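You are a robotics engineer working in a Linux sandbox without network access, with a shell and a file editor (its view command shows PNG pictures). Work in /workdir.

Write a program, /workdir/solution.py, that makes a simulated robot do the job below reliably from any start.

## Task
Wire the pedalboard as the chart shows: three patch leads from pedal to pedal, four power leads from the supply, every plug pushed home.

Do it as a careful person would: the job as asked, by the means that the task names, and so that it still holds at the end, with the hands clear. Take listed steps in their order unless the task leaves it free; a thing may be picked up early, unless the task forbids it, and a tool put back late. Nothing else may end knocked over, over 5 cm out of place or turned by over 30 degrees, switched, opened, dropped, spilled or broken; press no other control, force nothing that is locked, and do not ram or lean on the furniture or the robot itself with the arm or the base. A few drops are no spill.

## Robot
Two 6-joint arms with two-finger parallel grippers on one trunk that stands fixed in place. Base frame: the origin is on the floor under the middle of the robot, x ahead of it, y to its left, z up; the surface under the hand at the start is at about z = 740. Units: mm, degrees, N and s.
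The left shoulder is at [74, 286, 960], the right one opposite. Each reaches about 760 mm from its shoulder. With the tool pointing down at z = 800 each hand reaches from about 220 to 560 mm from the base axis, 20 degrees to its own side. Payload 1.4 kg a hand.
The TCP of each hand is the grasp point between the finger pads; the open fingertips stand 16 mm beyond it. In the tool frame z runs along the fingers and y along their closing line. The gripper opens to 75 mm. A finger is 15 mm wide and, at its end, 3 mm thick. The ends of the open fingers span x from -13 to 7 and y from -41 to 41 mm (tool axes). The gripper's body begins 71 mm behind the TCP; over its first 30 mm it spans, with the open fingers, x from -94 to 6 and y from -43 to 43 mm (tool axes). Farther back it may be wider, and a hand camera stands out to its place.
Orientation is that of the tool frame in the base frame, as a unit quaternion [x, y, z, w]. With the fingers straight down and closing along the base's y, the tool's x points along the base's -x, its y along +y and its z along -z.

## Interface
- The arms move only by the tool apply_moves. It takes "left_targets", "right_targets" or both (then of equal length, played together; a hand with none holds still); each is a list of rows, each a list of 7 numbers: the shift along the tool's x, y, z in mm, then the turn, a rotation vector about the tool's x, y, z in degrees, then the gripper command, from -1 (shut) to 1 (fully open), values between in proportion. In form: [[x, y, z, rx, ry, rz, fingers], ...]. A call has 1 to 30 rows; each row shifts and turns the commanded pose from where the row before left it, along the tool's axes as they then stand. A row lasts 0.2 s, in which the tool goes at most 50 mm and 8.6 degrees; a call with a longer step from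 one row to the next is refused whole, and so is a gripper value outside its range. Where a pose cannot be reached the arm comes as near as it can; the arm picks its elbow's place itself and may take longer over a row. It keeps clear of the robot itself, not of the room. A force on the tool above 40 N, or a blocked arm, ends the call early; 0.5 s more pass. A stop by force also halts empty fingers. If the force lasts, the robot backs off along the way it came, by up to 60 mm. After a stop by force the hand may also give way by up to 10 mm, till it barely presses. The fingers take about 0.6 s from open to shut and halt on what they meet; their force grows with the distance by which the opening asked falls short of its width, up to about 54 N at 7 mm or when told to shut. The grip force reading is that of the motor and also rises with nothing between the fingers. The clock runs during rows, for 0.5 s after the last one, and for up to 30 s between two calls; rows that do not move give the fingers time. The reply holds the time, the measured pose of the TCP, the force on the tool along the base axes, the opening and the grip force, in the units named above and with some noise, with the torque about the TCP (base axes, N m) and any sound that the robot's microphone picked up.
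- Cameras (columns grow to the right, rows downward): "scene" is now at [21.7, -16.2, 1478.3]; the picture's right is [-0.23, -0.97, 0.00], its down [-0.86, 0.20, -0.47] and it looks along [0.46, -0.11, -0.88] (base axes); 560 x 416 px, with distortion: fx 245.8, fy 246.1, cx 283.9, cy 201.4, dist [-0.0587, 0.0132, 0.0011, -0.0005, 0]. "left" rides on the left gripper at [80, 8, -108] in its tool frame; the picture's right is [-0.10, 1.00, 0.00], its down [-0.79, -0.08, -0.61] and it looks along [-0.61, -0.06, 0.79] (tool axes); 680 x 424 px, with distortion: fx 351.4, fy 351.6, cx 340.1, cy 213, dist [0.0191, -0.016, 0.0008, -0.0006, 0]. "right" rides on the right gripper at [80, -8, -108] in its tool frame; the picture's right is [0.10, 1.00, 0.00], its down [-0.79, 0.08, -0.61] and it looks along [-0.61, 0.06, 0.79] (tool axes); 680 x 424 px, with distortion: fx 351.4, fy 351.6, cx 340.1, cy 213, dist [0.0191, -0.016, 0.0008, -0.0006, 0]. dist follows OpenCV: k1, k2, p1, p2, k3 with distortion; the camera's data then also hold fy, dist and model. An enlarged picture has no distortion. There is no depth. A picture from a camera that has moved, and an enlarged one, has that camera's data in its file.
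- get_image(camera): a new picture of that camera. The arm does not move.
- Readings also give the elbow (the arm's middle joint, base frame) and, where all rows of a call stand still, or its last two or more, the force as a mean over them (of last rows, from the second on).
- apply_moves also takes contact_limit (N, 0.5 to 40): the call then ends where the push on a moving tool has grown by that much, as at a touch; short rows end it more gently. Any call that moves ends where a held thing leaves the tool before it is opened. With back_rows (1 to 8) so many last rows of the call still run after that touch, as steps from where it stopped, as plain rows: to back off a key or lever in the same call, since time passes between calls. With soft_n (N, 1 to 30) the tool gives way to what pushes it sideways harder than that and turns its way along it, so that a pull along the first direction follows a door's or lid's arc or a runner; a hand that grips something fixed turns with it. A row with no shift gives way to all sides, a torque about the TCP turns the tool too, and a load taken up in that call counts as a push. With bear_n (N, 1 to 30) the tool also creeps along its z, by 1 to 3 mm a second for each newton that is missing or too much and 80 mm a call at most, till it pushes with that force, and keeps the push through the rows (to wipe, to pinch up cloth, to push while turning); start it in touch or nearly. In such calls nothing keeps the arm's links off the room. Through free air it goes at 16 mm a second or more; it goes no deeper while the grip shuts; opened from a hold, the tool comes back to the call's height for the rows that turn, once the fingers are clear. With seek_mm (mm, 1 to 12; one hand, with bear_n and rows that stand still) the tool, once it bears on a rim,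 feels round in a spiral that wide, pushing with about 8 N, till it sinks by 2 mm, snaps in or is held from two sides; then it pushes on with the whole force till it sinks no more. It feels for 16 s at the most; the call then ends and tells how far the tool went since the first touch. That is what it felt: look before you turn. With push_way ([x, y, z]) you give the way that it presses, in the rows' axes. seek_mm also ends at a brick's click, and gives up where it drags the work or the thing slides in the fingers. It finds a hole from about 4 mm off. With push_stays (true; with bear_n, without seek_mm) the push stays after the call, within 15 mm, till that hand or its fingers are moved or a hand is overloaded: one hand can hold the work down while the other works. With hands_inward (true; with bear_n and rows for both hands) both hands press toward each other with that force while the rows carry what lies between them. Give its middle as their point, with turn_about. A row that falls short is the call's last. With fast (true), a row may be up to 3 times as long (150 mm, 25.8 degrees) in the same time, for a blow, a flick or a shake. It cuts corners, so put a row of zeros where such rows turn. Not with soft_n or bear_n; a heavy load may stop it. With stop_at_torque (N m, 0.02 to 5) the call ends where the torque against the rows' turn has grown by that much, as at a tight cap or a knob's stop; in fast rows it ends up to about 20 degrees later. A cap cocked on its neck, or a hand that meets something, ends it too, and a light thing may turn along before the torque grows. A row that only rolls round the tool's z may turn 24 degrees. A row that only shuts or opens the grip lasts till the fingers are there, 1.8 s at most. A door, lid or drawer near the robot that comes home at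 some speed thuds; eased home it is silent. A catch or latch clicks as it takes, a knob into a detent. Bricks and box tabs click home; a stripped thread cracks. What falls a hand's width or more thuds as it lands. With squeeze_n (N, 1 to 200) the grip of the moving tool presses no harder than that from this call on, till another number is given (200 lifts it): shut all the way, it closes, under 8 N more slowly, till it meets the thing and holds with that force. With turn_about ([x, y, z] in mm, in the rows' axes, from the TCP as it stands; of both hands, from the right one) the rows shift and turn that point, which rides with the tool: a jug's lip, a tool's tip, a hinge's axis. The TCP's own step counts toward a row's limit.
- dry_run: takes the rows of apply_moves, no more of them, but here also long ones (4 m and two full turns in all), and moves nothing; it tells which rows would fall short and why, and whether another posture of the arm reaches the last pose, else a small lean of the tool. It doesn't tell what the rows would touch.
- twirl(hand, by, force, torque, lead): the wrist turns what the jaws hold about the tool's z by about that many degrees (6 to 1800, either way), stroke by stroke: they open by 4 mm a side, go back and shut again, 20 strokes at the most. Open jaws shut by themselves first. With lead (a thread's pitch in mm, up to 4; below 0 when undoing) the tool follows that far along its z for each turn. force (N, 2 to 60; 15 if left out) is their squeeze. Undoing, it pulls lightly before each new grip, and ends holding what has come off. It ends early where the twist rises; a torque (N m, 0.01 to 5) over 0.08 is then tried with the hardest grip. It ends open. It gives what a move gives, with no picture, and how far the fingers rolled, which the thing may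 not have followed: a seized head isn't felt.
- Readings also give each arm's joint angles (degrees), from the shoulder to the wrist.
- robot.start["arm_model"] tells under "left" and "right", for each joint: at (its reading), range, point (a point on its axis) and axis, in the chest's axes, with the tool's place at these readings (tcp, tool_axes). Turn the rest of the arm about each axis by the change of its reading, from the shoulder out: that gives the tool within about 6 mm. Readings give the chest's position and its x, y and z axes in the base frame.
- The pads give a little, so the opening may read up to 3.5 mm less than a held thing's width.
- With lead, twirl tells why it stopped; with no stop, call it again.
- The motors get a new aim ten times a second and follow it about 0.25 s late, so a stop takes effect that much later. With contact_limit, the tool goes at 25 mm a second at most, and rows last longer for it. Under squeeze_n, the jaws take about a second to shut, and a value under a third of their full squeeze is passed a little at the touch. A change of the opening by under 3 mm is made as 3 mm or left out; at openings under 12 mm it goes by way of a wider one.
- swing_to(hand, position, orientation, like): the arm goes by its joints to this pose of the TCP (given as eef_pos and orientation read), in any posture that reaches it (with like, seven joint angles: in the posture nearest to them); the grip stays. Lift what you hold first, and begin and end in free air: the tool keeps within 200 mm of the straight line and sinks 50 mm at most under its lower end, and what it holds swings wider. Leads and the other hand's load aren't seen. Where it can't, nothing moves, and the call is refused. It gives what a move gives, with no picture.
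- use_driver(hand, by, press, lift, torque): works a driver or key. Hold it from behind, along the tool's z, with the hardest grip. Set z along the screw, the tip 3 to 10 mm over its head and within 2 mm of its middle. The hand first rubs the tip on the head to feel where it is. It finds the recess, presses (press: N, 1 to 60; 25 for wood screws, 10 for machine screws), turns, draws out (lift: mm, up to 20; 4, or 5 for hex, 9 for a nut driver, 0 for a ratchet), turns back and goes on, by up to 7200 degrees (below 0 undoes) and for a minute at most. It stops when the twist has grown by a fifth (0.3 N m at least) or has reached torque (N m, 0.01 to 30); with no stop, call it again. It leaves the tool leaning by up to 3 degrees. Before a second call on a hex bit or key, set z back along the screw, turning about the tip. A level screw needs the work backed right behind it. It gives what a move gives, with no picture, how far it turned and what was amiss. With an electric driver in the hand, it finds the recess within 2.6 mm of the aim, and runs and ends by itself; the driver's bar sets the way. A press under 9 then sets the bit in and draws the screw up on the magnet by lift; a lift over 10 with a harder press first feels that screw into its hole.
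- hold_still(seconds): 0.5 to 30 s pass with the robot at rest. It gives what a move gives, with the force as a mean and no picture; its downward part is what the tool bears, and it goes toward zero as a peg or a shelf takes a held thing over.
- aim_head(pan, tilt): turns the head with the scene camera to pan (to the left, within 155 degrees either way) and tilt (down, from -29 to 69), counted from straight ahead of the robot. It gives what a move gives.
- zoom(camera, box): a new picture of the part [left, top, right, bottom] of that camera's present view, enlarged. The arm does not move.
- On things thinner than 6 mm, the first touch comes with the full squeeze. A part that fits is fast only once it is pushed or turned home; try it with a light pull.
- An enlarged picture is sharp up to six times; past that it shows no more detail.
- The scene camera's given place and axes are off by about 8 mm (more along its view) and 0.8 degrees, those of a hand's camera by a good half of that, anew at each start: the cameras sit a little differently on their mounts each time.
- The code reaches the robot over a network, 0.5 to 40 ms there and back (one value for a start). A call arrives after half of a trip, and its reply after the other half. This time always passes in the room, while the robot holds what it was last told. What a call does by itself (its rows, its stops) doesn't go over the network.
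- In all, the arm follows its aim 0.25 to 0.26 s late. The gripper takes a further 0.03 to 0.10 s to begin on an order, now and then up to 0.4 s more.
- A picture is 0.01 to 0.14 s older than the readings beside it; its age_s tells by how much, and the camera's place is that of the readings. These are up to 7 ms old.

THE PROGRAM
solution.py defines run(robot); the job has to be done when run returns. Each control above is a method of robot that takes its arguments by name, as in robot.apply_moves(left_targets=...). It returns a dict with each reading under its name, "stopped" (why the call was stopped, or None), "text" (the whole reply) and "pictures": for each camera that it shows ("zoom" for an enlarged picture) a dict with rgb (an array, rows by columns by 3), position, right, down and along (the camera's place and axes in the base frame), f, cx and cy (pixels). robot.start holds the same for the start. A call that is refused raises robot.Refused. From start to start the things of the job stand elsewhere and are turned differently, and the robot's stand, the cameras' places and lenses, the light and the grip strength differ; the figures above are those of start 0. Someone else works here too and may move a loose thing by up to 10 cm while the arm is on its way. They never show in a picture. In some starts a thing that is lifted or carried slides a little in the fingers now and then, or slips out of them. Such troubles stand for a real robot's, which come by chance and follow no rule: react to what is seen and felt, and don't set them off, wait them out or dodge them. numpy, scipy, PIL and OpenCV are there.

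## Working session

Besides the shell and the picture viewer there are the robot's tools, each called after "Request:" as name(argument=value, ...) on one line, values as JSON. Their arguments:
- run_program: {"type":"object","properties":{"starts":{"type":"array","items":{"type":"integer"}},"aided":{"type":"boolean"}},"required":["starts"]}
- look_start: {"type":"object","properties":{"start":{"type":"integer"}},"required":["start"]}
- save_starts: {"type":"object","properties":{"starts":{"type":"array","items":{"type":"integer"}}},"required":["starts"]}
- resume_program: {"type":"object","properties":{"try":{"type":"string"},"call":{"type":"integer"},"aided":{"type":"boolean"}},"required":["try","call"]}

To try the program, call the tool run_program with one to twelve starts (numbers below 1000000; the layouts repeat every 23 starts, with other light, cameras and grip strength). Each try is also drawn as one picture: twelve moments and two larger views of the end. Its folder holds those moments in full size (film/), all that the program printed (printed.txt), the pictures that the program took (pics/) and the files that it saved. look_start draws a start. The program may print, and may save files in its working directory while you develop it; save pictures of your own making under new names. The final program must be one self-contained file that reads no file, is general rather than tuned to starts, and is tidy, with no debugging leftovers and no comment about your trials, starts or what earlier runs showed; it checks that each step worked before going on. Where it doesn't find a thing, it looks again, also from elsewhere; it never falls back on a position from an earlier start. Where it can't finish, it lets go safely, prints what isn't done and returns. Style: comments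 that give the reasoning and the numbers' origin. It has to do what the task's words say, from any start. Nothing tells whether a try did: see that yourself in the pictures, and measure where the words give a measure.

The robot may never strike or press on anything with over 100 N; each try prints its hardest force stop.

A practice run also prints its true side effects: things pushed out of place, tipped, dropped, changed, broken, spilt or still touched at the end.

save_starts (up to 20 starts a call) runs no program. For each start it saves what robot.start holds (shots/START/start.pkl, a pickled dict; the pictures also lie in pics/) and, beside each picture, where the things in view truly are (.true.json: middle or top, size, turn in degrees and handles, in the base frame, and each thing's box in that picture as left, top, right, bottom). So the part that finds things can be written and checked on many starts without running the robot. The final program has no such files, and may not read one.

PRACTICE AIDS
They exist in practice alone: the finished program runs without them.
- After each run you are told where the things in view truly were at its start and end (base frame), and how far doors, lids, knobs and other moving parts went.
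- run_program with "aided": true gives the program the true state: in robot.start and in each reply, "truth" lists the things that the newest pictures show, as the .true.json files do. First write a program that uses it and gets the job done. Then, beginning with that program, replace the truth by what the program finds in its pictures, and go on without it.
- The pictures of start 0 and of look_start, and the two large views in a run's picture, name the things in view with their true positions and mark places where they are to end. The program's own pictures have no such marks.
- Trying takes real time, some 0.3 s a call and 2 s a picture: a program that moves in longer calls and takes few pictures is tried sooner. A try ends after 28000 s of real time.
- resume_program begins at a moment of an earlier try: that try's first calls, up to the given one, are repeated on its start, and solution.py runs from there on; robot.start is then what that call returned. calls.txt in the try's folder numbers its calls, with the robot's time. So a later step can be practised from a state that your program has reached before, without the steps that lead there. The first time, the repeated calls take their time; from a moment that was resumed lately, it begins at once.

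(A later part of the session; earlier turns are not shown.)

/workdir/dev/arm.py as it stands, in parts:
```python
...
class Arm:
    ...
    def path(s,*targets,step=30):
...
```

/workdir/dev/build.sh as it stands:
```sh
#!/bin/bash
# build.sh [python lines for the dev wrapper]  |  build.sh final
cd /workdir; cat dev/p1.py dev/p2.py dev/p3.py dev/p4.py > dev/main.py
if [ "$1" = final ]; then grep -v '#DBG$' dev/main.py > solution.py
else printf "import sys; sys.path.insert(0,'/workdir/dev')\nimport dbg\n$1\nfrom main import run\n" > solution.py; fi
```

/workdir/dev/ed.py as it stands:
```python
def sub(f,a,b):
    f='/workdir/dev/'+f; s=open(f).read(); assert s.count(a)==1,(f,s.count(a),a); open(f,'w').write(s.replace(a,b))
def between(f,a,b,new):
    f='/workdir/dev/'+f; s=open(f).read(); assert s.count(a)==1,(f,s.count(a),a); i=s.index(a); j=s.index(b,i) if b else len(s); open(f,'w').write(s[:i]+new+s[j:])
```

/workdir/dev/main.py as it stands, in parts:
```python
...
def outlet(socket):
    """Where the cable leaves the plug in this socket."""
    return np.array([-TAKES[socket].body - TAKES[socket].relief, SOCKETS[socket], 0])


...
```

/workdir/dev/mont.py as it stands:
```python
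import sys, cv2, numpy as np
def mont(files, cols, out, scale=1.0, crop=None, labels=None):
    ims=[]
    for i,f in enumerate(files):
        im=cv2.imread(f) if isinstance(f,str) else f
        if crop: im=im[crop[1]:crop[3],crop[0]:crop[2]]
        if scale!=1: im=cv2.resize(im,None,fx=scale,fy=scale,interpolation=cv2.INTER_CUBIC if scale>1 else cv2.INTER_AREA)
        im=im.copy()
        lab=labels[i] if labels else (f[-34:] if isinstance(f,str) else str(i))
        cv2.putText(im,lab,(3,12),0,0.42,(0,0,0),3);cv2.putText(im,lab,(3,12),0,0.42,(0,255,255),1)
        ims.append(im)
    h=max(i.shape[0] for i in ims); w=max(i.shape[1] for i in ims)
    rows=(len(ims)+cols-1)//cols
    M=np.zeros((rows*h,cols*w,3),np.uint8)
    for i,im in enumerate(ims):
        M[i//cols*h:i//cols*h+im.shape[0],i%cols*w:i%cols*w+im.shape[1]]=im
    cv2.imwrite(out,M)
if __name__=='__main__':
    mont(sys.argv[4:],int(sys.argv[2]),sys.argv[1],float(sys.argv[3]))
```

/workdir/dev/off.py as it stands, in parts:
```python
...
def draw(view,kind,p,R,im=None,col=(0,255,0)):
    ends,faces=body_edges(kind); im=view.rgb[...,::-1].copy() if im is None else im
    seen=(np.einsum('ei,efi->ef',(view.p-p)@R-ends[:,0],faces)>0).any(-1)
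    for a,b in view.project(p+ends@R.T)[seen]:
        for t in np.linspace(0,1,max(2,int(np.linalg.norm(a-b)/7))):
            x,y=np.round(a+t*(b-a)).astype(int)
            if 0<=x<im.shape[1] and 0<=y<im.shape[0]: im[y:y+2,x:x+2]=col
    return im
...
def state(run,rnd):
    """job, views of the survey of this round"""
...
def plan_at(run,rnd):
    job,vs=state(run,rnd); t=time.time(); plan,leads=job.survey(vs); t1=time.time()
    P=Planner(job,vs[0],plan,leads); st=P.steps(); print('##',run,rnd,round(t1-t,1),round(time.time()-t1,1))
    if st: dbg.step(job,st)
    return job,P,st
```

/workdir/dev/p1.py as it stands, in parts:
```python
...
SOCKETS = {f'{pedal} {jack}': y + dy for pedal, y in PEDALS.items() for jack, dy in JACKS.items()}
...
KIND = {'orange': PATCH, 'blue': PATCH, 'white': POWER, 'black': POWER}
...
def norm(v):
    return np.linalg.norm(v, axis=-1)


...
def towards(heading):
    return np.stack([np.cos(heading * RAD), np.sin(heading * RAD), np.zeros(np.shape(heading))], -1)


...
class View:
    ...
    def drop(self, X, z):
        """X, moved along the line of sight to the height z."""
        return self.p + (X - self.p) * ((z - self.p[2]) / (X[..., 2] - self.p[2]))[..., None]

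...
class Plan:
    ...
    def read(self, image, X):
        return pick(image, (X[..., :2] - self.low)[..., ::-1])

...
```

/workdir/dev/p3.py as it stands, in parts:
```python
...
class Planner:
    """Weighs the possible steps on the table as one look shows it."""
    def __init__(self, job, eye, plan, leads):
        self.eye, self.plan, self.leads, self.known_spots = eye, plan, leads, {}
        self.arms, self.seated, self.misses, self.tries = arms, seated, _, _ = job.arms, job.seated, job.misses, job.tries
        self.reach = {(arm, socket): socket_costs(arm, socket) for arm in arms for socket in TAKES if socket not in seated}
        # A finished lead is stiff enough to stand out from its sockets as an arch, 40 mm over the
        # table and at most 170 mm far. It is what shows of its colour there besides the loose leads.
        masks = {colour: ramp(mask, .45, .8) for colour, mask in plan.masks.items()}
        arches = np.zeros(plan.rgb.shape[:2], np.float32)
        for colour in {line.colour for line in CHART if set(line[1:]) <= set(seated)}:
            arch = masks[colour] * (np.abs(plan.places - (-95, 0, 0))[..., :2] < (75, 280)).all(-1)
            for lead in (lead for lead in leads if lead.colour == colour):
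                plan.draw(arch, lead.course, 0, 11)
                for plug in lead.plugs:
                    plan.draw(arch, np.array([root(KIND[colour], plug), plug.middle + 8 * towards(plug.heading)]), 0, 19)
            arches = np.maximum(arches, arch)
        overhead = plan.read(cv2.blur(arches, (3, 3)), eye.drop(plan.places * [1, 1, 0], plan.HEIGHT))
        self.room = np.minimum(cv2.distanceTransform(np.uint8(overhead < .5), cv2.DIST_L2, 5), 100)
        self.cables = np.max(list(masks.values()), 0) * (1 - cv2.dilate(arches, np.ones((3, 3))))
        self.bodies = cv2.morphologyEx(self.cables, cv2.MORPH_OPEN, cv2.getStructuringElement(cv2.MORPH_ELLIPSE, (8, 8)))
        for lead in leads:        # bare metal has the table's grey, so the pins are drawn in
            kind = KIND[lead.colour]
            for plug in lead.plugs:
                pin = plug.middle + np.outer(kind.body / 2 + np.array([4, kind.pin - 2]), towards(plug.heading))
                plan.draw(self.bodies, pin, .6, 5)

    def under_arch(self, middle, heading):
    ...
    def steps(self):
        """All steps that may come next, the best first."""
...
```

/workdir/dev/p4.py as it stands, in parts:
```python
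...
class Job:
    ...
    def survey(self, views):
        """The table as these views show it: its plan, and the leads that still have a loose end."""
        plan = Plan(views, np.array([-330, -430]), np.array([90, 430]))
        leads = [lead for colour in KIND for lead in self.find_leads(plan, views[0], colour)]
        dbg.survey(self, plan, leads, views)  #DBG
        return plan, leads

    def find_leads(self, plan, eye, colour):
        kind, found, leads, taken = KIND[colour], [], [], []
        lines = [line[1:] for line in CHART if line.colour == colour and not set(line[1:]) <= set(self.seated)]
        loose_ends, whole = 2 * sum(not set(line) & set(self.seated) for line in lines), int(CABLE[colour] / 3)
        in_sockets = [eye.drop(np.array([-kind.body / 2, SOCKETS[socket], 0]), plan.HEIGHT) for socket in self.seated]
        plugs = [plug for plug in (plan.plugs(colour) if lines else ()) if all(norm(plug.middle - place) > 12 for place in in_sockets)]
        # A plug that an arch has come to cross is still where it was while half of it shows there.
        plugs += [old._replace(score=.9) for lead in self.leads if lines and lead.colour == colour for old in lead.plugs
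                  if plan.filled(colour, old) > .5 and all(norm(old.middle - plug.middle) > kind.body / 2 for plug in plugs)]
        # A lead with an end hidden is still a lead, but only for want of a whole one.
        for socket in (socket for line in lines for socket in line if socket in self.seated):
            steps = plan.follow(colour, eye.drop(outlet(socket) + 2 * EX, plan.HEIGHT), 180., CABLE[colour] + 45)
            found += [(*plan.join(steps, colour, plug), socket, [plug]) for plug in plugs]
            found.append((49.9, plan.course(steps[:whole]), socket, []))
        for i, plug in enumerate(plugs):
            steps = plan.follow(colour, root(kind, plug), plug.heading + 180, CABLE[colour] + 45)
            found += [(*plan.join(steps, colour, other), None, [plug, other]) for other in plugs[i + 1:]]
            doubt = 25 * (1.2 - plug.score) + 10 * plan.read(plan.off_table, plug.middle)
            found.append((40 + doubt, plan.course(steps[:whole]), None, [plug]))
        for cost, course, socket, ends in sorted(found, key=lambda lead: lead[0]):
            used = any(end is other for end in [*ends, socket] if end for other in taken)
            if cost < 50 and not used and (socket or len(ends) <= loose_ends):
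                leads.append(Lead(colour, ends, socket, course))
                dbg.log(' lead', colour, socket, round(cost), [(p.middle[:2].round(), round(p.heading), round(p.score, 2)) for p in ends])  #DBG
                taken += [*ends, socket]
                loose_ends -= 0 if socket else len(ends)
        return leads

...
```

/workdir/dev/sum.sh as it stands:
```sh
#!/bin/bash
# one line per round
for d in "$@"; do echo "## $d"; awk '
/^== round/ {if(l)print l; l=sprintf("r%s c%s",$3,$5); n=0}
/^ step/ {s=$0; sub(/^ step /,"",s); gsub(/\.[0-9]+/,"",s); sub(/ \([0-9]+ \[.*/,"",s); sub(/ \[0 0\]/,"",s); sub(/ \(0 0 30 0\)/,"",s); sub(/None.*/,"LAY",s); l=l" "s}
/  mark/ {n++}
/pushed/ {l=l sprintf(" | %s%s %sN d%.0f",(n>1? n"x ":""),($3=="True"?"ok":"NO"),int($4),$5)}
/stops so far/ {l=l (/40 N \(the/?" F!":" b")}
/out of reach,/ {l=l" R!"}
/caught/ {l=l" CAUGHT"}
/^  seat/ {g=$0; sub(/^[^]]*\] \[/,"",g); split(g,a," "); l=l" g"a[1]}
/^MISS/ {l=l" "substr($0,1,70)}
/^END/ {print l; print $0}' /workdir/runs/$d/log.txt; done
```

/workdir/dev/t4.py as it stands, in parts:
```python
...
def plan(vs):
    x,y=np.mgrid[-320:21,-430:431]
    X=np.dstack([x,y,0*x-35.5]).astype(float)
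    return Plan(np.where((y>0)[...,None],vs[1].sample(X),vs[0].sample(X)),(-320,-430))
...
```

View /workdir/dev/m1.png

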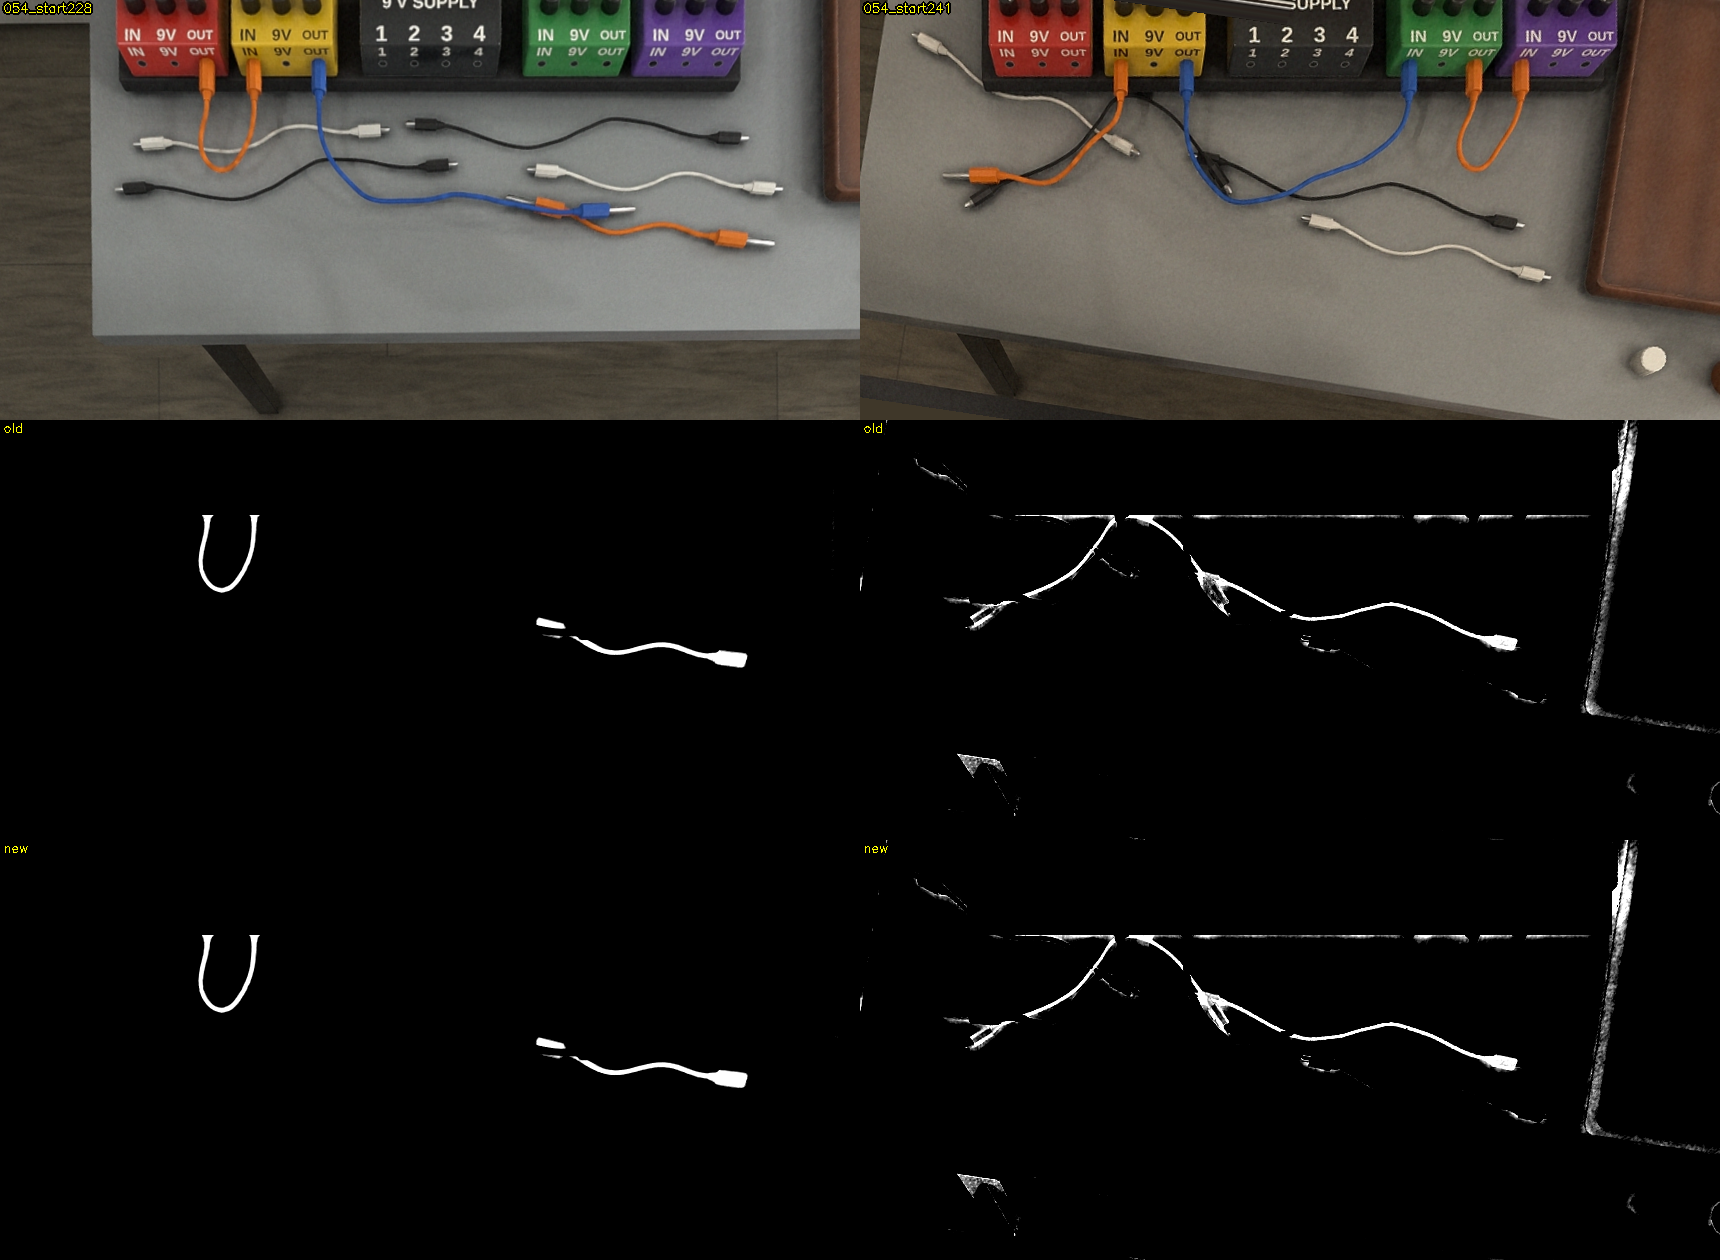

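```bash
cd /workdir/dev; python - <<'EOF'
from ed import *
sub('p4.py',"""        in_sockets = [eye.drop(np.array([-kind.body / 2, SOCKETS[socket], 0]), plan.HEIGHT) for socket in self.seated]
        plugs = [plug for plug in (plan.plugs(colour) if lines else ()) if all(norm(plug.middle - place) > 12 for place in in_sockets)]
""","""        plugs = plan.plugs(colour) if lines else []
        for socket in self.seated:      # a plug in its socket doesn't count, nor its relief, which looks like half of one
            body, relief = eye.drop(np.array([(-kind.body / 2, SOCKETS[socket], 0), outlet(socket)]), plan.HEIGHT)
            plugs = [plug for plug in plugs if norm(plug.middle - body) > 12 and (norm(plug.middle - relief) > 16 or plug.score > .85)]
""")
EOF
./build.sh "dbg.STOP=70"; python - <<'EOF' 2>&1 | cut -c1-200
from off import *
job,P,st=plan_at('054_start228',5)
print([P.eye.drop(outlet(s),P.plan.HEIGHT) for s in job.seated])
EOF
./sum.sh 054_start241 | cut -c1-170; ./sum.sh 054_start227 | cut -c1-170
```

```text
 lead orange None 42 (([-149.0 -303.0] -96 1.10))
 lead blue PHASE OUT 3 (([-121.0 -165.0] -88 1.13))
 lead white None 2 (([-98.0 -335.0] -94 1.17) ([-81.0 -117.0] 83 1.18))
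 lead white None 8 (([-41.0 60.0] -86 1.16) ([-53.0 278.0] 92 1.17))
 lead black None 5 (([-35.0 4.0] 84 1.04) ([-49.0 -300.0] -90 0.93))
 lead black None 8 (([-77.0 -9.0] -85 0.99) ([-100.0 296.0] 95 0.96))
## 054_start228 5 1.7 0.1
 step 3.51 blue [-121.4 -165.4] -88.47 right (0.00 0.00 20.00 2.50) [0.0 0.0] DELAY IN 
[array([-11.8, 222.2, -35.5]), array([-11.8, 176. , -35.5]), array([-11.8, 110.8, -35.5])]
## 054_start241
r1 c27 9 blue [-260 -88] -98 right (8 0 20 0) DELAY IN | ok 10N d32 g-0.0
r2 c70 2 blue [-212 135] 107 right PHASE OUT  | NO 12N d24 g-8.9
r3 c108 g-8.7 | ok 18N d30 g0.4
r4 c131 11 orange [-187 -101] -94 right (0 0 20 0) REVERB IN | ok 10N d32 g-0.3
r5 c175 8 orange [-185 -163] 150 right (180 0 30 0) LAY
r6 c195 2 orange [-147 -110] 120 right (-8 0 20 2) DELAY OUT  | ok 10N d34 g-0.3
r7 c241 12 orange [-117 183] -82 left PHASE IN | ok 10N d31 g0.2
r8 c286 14 orange [-183 221] 152 left (180 0 30 0) LAY
r9 c308 3 orange [-86 305] 88 left (0 0 20 2) DRIVE OUT  MISS a finger came down on something
r10 c324 6 orange [-86 305] 88 left (0 0 20 2) DRIVE OUT  MISS a finger came down on something
r11 c337 18 orange [-86 305] 88 left (0 0 20 2) DRIVE OUT  MISS a finger came down on something
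r12 c350 23 orange [-80 308] 79 right TUG 51 LAY
r13 c370 15 orange [-125 289] 112 left (180 0 30 0) LAY
r14 c388 28 orange [-110 306] 102 right TUG 81 LAY
r15 c407 18 orange [-136 266] 110 left (180 0 30 0) LAY
r16 c427 0 orange [-89 291] 79 left (0 0 20 0) DRIVE OUT  | ok 18N d36 g0.2
r17 c477 5 black [-133 -215] -100 right supply 4 | ok 10N d10 g0.0
r18 c526 0 black [-170 -188] -61 right REVERB 9V  | NO 18N d18 g-1.7
r19 c576 g-1.7 | ok 10N d10 g0.6
r20 c598 7 white [-137 -27] 73 right [-5 -8] DELAY 9V | ok 10N d8 g-0.0
r21 c644 0 white [-168 -44] 103 right supply 3  | ok 18N d11 g0.1
r22 c689 14 black [-96 65] -136 left (0 25 30 0) [8 -5] DRIVE 9V | ok 15N d10 g0.2
r23 c749 5 black [-136 86] -52 left [0 30] supply 1  | ok 10N d12 g0.3
r24 c789 16 white [48 362] 60 left (-8 0 30 0) PHASE 9V | ok 10N d12 g0.1
r25 c840 8 white [-183 79] -96 right (27 0 30 0) supply 2  | ok 13N d10 g-0.1
r26 c876 g0.0 g0.1 g0.3 g0.1 g0.3 g0.2 g0.3 g0.1 g0.1 g-0.2 g0.5 g0.1 g0.1 g0.2
r27 c910
END calls 910 t 1333.20 real 2919.96 cpu 115.45
## 054_start227
r1 c27 13 blue [-234 221] 88 left (0 0 20 0) PHASE OUT | ok 10N d34 g-0.0
r2 c70 6 blue [-259 -86] -104 left (0 0 30 2) DELAY IN  | NO 12N d23 g-10.1
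r3 c111 g-10.0 | ok 15N d30 g0.4
r4 c135 9 orange [-206 -227] -88 right (8 0 20 0) REVERB IN | ok 10N d32 g-0.7
r5 c178 g-0.2
r6 c184 2 orange [-185 -164] 153 right (-8 0 20 2) DELAY OUT  | ok 15N d32 g0.2
r7 c230 9 orange [-199 259] 82 left DRIVE OUT | ok 10N d32 g0.0
r8 c273 6 orange [-185 166] -152 right (180 0 30 0) LAY
r9 c293 2 orange [-164 132] -133 left (0 0 20 2) PHASE IN  | ok 10N d33 g0.2
r10 c337 4 white [-140 -69] 79 right DELAY 9V | ok 10N d11 g0.0
r11 c382 0 white [-178 -58] 111 right supply 3  | ok 15N d11 g-0.5
r12 c425 g-0.7 | NO 15N d11 g0.2
r13 c447 6 white [-68 302] 83 left PHASE 9V | ok 10N d10 g0.2
r14 c496 0 white [-179 39] -111 left supply 2  | ok 13N d10 g0.1
r15 c535 6 black [-149 302] 86 left DRIVE 9V | ok 15N d12 g0.1
r16 c589 0 black [-188 93] -76 left supply 1  | ok 10N d12 g0.0
r17 c628 18 black [-56 -146] -89 left (0 25 30 0) [-43 25] supply 4 MISS stopped in row 3 (left hand): the held thing left the tool; the c
r18 c649 22 black [-39 -152] -89 right TUG 105 (180 0 30 0) LAY
r19 c671 6 black [-69 32] 80 right [-17 -10] REVERB 9V | ok 10N d13 g0.2
r20 c726 4 black [-166 -128] 60 right [10 0] supply 4  | ok 15N d12 g-0.1
r21 c769 g0.2 g0.4 g0.3 g0.3 g0.1 g0.4 g0.3 g-0.1 g0.1 g0.8 g-0.2 g0.3 g-0.0 g0.2
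r22 c803
END calls 803 t 1212.00 real 2603.76 cpu 126.35
```

```bash
cd /workdir/dev; cat > t241.py <<'EOF'
from off import *
ims=[];labs=[]
for r in (8,9):
    job,P,st=plan_at('054_start241',r)
    sl=(slice(110,330),slice(430+120,430+400))
    for im,l in ((P.plan.rgb[...,::-1],'rgb'),(np.dstack([np.uint8(P.cables*255)]*3),'cables'),(np.dstack([np.uint8(P.bodies*255)]*3),'bodies')):
        ims.append(cv2.resize(im[sl][::-1,::-1].copy(),None,fx=2,fy=2,interpolation=cv2.INTER_CUBIC)); labs.append(l)
mont(ims,3,'m1.png',labels=labs)
EOF
python t241.py | cut -c1-200
```

```text
 lead orange PHASE IN 3 (([-184.0 221.0] 153 1.12))
 lead white None 3 (([-132.0 -32.0] 75 1.19) ([-184.0 -243.0] -103 1.17))
 lead white None 22 (([47.0 361.0] 60 1.17) ([-55.0 167.0] -117 1.01))
 lead black None 13 (([-133.0 -216.0] -100 1.00) ([-70.0 78.0] 75 0.81))
 lead black None 21 (([-102.0 311.0] 120 0.83) ([-94.0 67.0] -140 0.75))
## 054_start241 8 1.8 0.5
 step 14.66 orange [-183.8 221.3] 153.22 left (180.00 0.00 30.00 0.00) [0.0 0.0] None ([-88.1 323.7 -23.8] -80.00)
    or 18.17 orange [-183.8 221.3] 153.22 right (0.00 0.00 20.00 0.00) [0.0 0.0] None ([-144.7 268.0 -23.8] 100.00)
 lead orange PHASE IN 2 (([-86.0 306.0] 88 1.06))
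 lead white None 2 (([-132.0 -32.0] 75 1.19) ([-184.0 -244.0] -103 1.16))
 lead white None 23 (([47.0 361.0] 60 1.16) ([-55.0 168.0] -119 1.10))
 lead black None 25 (([-88.0 71.0] -132 0.74) ([-107.0 308.0] 117 0.80))
 lead black None 26 (([-133.0 -216.0] -100 1.02) ([-68.0 86.0] 29 0.87))
## 054_start241 9 1.9 0.5
 step 5.50 orange [-86.2 305.8] 87.59 left (0.00 0.00 20.00 2.50) [0.0 0.0] DRIVE OUT 
    or 23.38 orange [-86.2 305.8] 87.59 left (180.00 0.00 30.00 0.00) [0.0 0.0] None ([-132.1 299.0 -23.8] -75.00)
    or 23.98 orange [-86.2 305.8] 87.59 right (0.00 0.00 45.00 0.00) [0.0 0.0] None ([-128.1 284.0 -24.8] 105.00)
```

View /workdir/dev/m1.png

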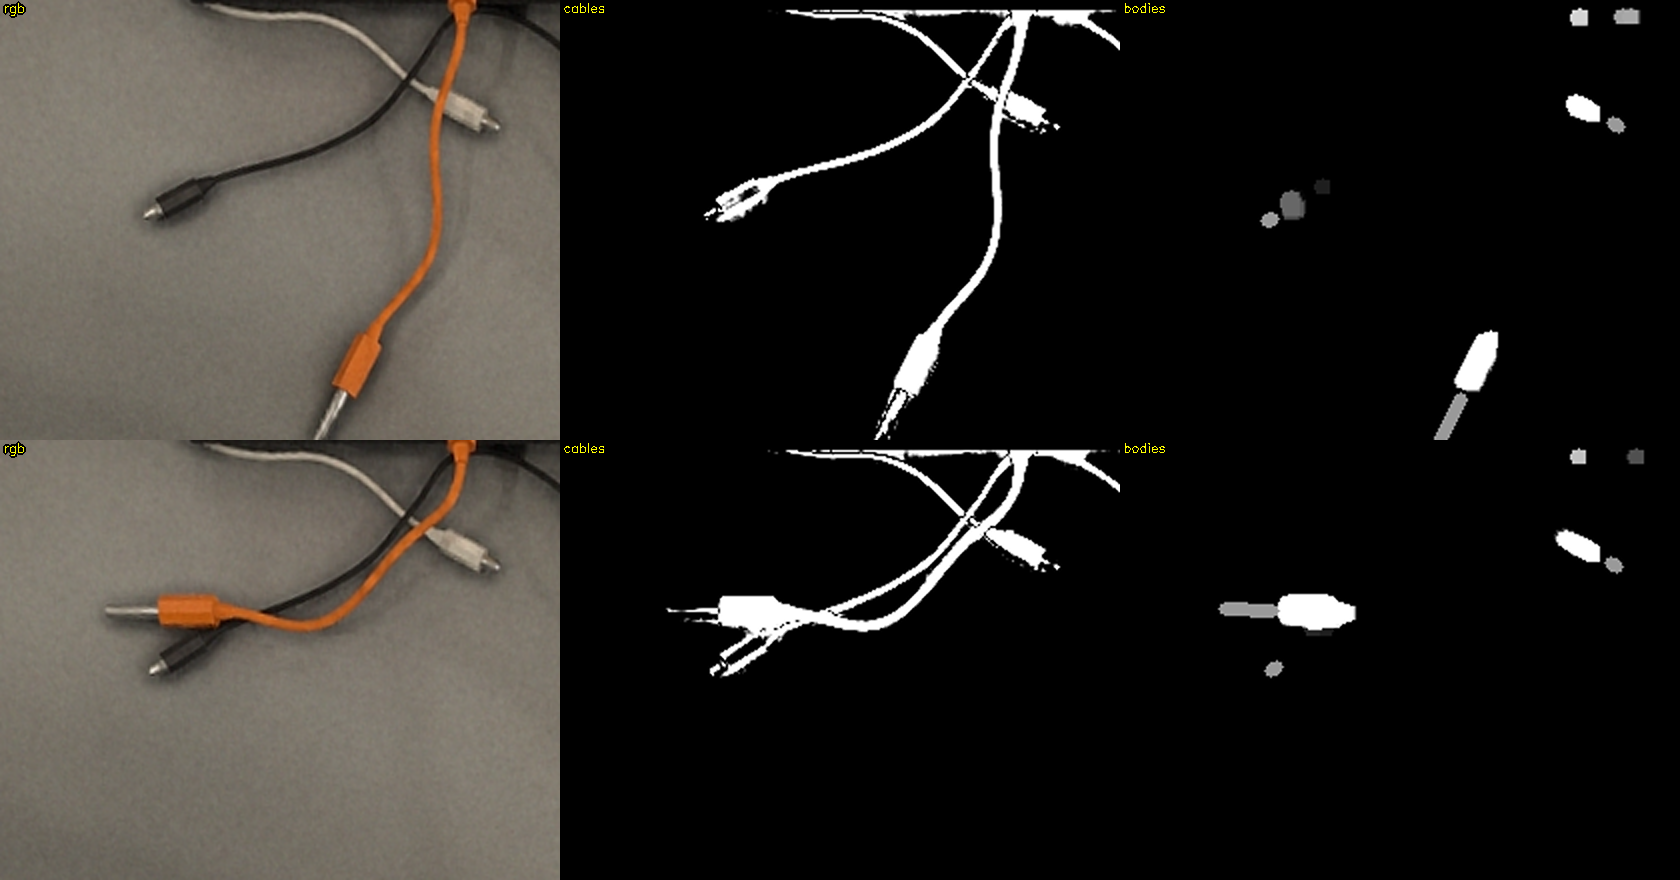

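```bash
cd /workdir/dev; python - <<'EOF'
from ed import *
sub('p3.py',"""        for lead in leads:        # bare metal has the table's grey, so the pins are drawn in
            kind = KIND[lead.colour]
            for plug in lead.plugs:
                pin = plug.middle + np.outer(kind.body / 2 + np.array([4, kind.pin - 2]), towards(plug.heading))
                plan.draw(self.bodies, pin, .6, 5)
""","""        for lead in leads:        # bare metal and a shiny face have the table's grey, so pins and bodies are drawn in
            kind = KIND[lead.colour]
            for plug in lead.plugs:
                axis = plug.middle + np.outer(kind.body / 2 + np.array([-kind.body, -4, 4, kind.pin - 2]), towards(plug.heading))
                plan.draw(self.bodies, axis[:2], 1, 8)
                plan.draw(self.bodies, axis[2:], .6, 5)
""")
EOF
./build.sh "dbg.STOP=70"; python t241.py | grep -v lead | cut -c1-200
cat > reg2.py <<'EOF'
from off import *
import re
dbg.log=lambda *a:None
n=0
for d in sorted(glob.glob('/workdir/runs/054_*'))[int(sys.argv[1])::2]:
    run=os.path.basename(d)
    if run.endswith('223'): continue
    for b in open(d+'/log.txt').read().split('== round ')[1:]:
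        r=int(b.split()[0]); k=[x for x in re.findall(r'<d(\d+)>',b) if os.path.exists(d+'/d%s_survey.pkl'%x)]
        m=re.search(r'^ step (\S+) (\S+) \[(\S+) (\S+)\] (\S+) (\S+) (.*?)\[\S+ \S+\] (None|\S+ \S+)',b,re.M)
        if not k or not m: continue
        job,vs=state(run,r); st=Planner(job,vs[0],*job.survey(vs)).steps(); n+=1
        if not st: print(run,r,'NONE'); continue
        s=st[0]
        if s.lead.colour!=m[2] or norm(s.plug.middle[:2]-[float(m[3]),float(m[4])])>6 or s.grasp.arm.name!=m[6] or str(s.socket)!=m[8] or abs(s.cost-float(m[1]))>2.5:
            print(run,r,'OLD',m[1],m[2],m[3],m[4],m[6],m[8],'NEW %.1f'%s.cost,s.lead.colour,s.plug.middle[:2],s.grasp.arm.name,s.socket,s.grasp.kind.grip,flush=True)
print(n)
EOF
(timeout 540 python reg2.py 0 > r0.txt 2>&1 & timeout 540 python reg2.py 1 > r1.txt 2>&1; wait); cat r0.txt r1.txt | cut -c1-200
```

```text
## 054_start241 8 1.7 1.0
 step 15.53 orange [-183.8 221.3] 153.22 left (180.00 0.00 30.00 0.00) [0.0 0.0] None ([-72.3 298.6 -23.8] -95.00)
    or 18.17 orange [-183.8 221.3] 153.22 right (0.00 0.00 20.00 0.00) [0.0 0.0] None ([-144.7 268.0 -23.8] 100.00)
    or 19.44 orange [-183.5 228.3] 140.67 left TUG 51.00 (180.00 0.00 30.00 0.00) [0.0 0.0] None ([-75.2 265.2 -23.8] -95.00)
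## 054_start241 9 1.9 0.5
 step 12.65 orange [-86.2 305.8] 87.59 left (0.00 0.00 20.00 2.50) [0.0 0.0] DRIVE OUT 
    or 30.53 orange [-86.2 305.8] 87.59 left (180.00 0.00 30.00 0.00) [0.0 0.0] None ([-132.1 299.0 -23.8] -75.00)
    or 31.13 orange [-86.2 305.8] 87.59 right (0.00 0.00 45.00 0.00) [0.0 0.0] None ([-128.1 284.0 -24.8] 105.00)
054_start221 13 OLD 19.01 white -176.4 -59.9 left None NEW 19.0 white [-176.4  -59.9] right None 15.0
054_start225 9 OLD 13.31 black -185.7 63.4 left supply 1 NEW 9.4 black [-189.3   58.2] left None 45.5
054_start225 10 OLD 14.27 black -185.6 63.3 left supply 1 NEW 9.4 black [-188.1   58.3] left None 45.5
054_start227 18 OLD 22.66 black -39.0 -152.7 right None NEW 22.7 black [ -43.1 -152.7] left None 105.5
85
054_start224 4 OLD 14.21 blue -120.3 -162.2 right DELAY IN NEW 18.0 blue [-127.7 -166.4] left None 66.0
054_start224 7 OLD 12.58 orange -215.4 -241.1 right REVERB IN NEW 12.6 orange [-240.3  316. ] left DRIVE OUT 17.5
054_start241 9 OLD 3.13 orange -86.0 305.4 left DRIVE OUT NEW 12.7 orange [-86.2 305.8] left DRIVE OUT 17.5
054_start241 10 OLD 6.10 orange -86.0 305.5 left DRIVE OUT NEW 10.6 orange [-86.2 305.9] left DRIVE OUT 17.5
054_start241 14 OLD 28.45 orange -110.2 306.9 right None NEW 28.4 orange [-115.2  303.5] right None 81.0
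105
```

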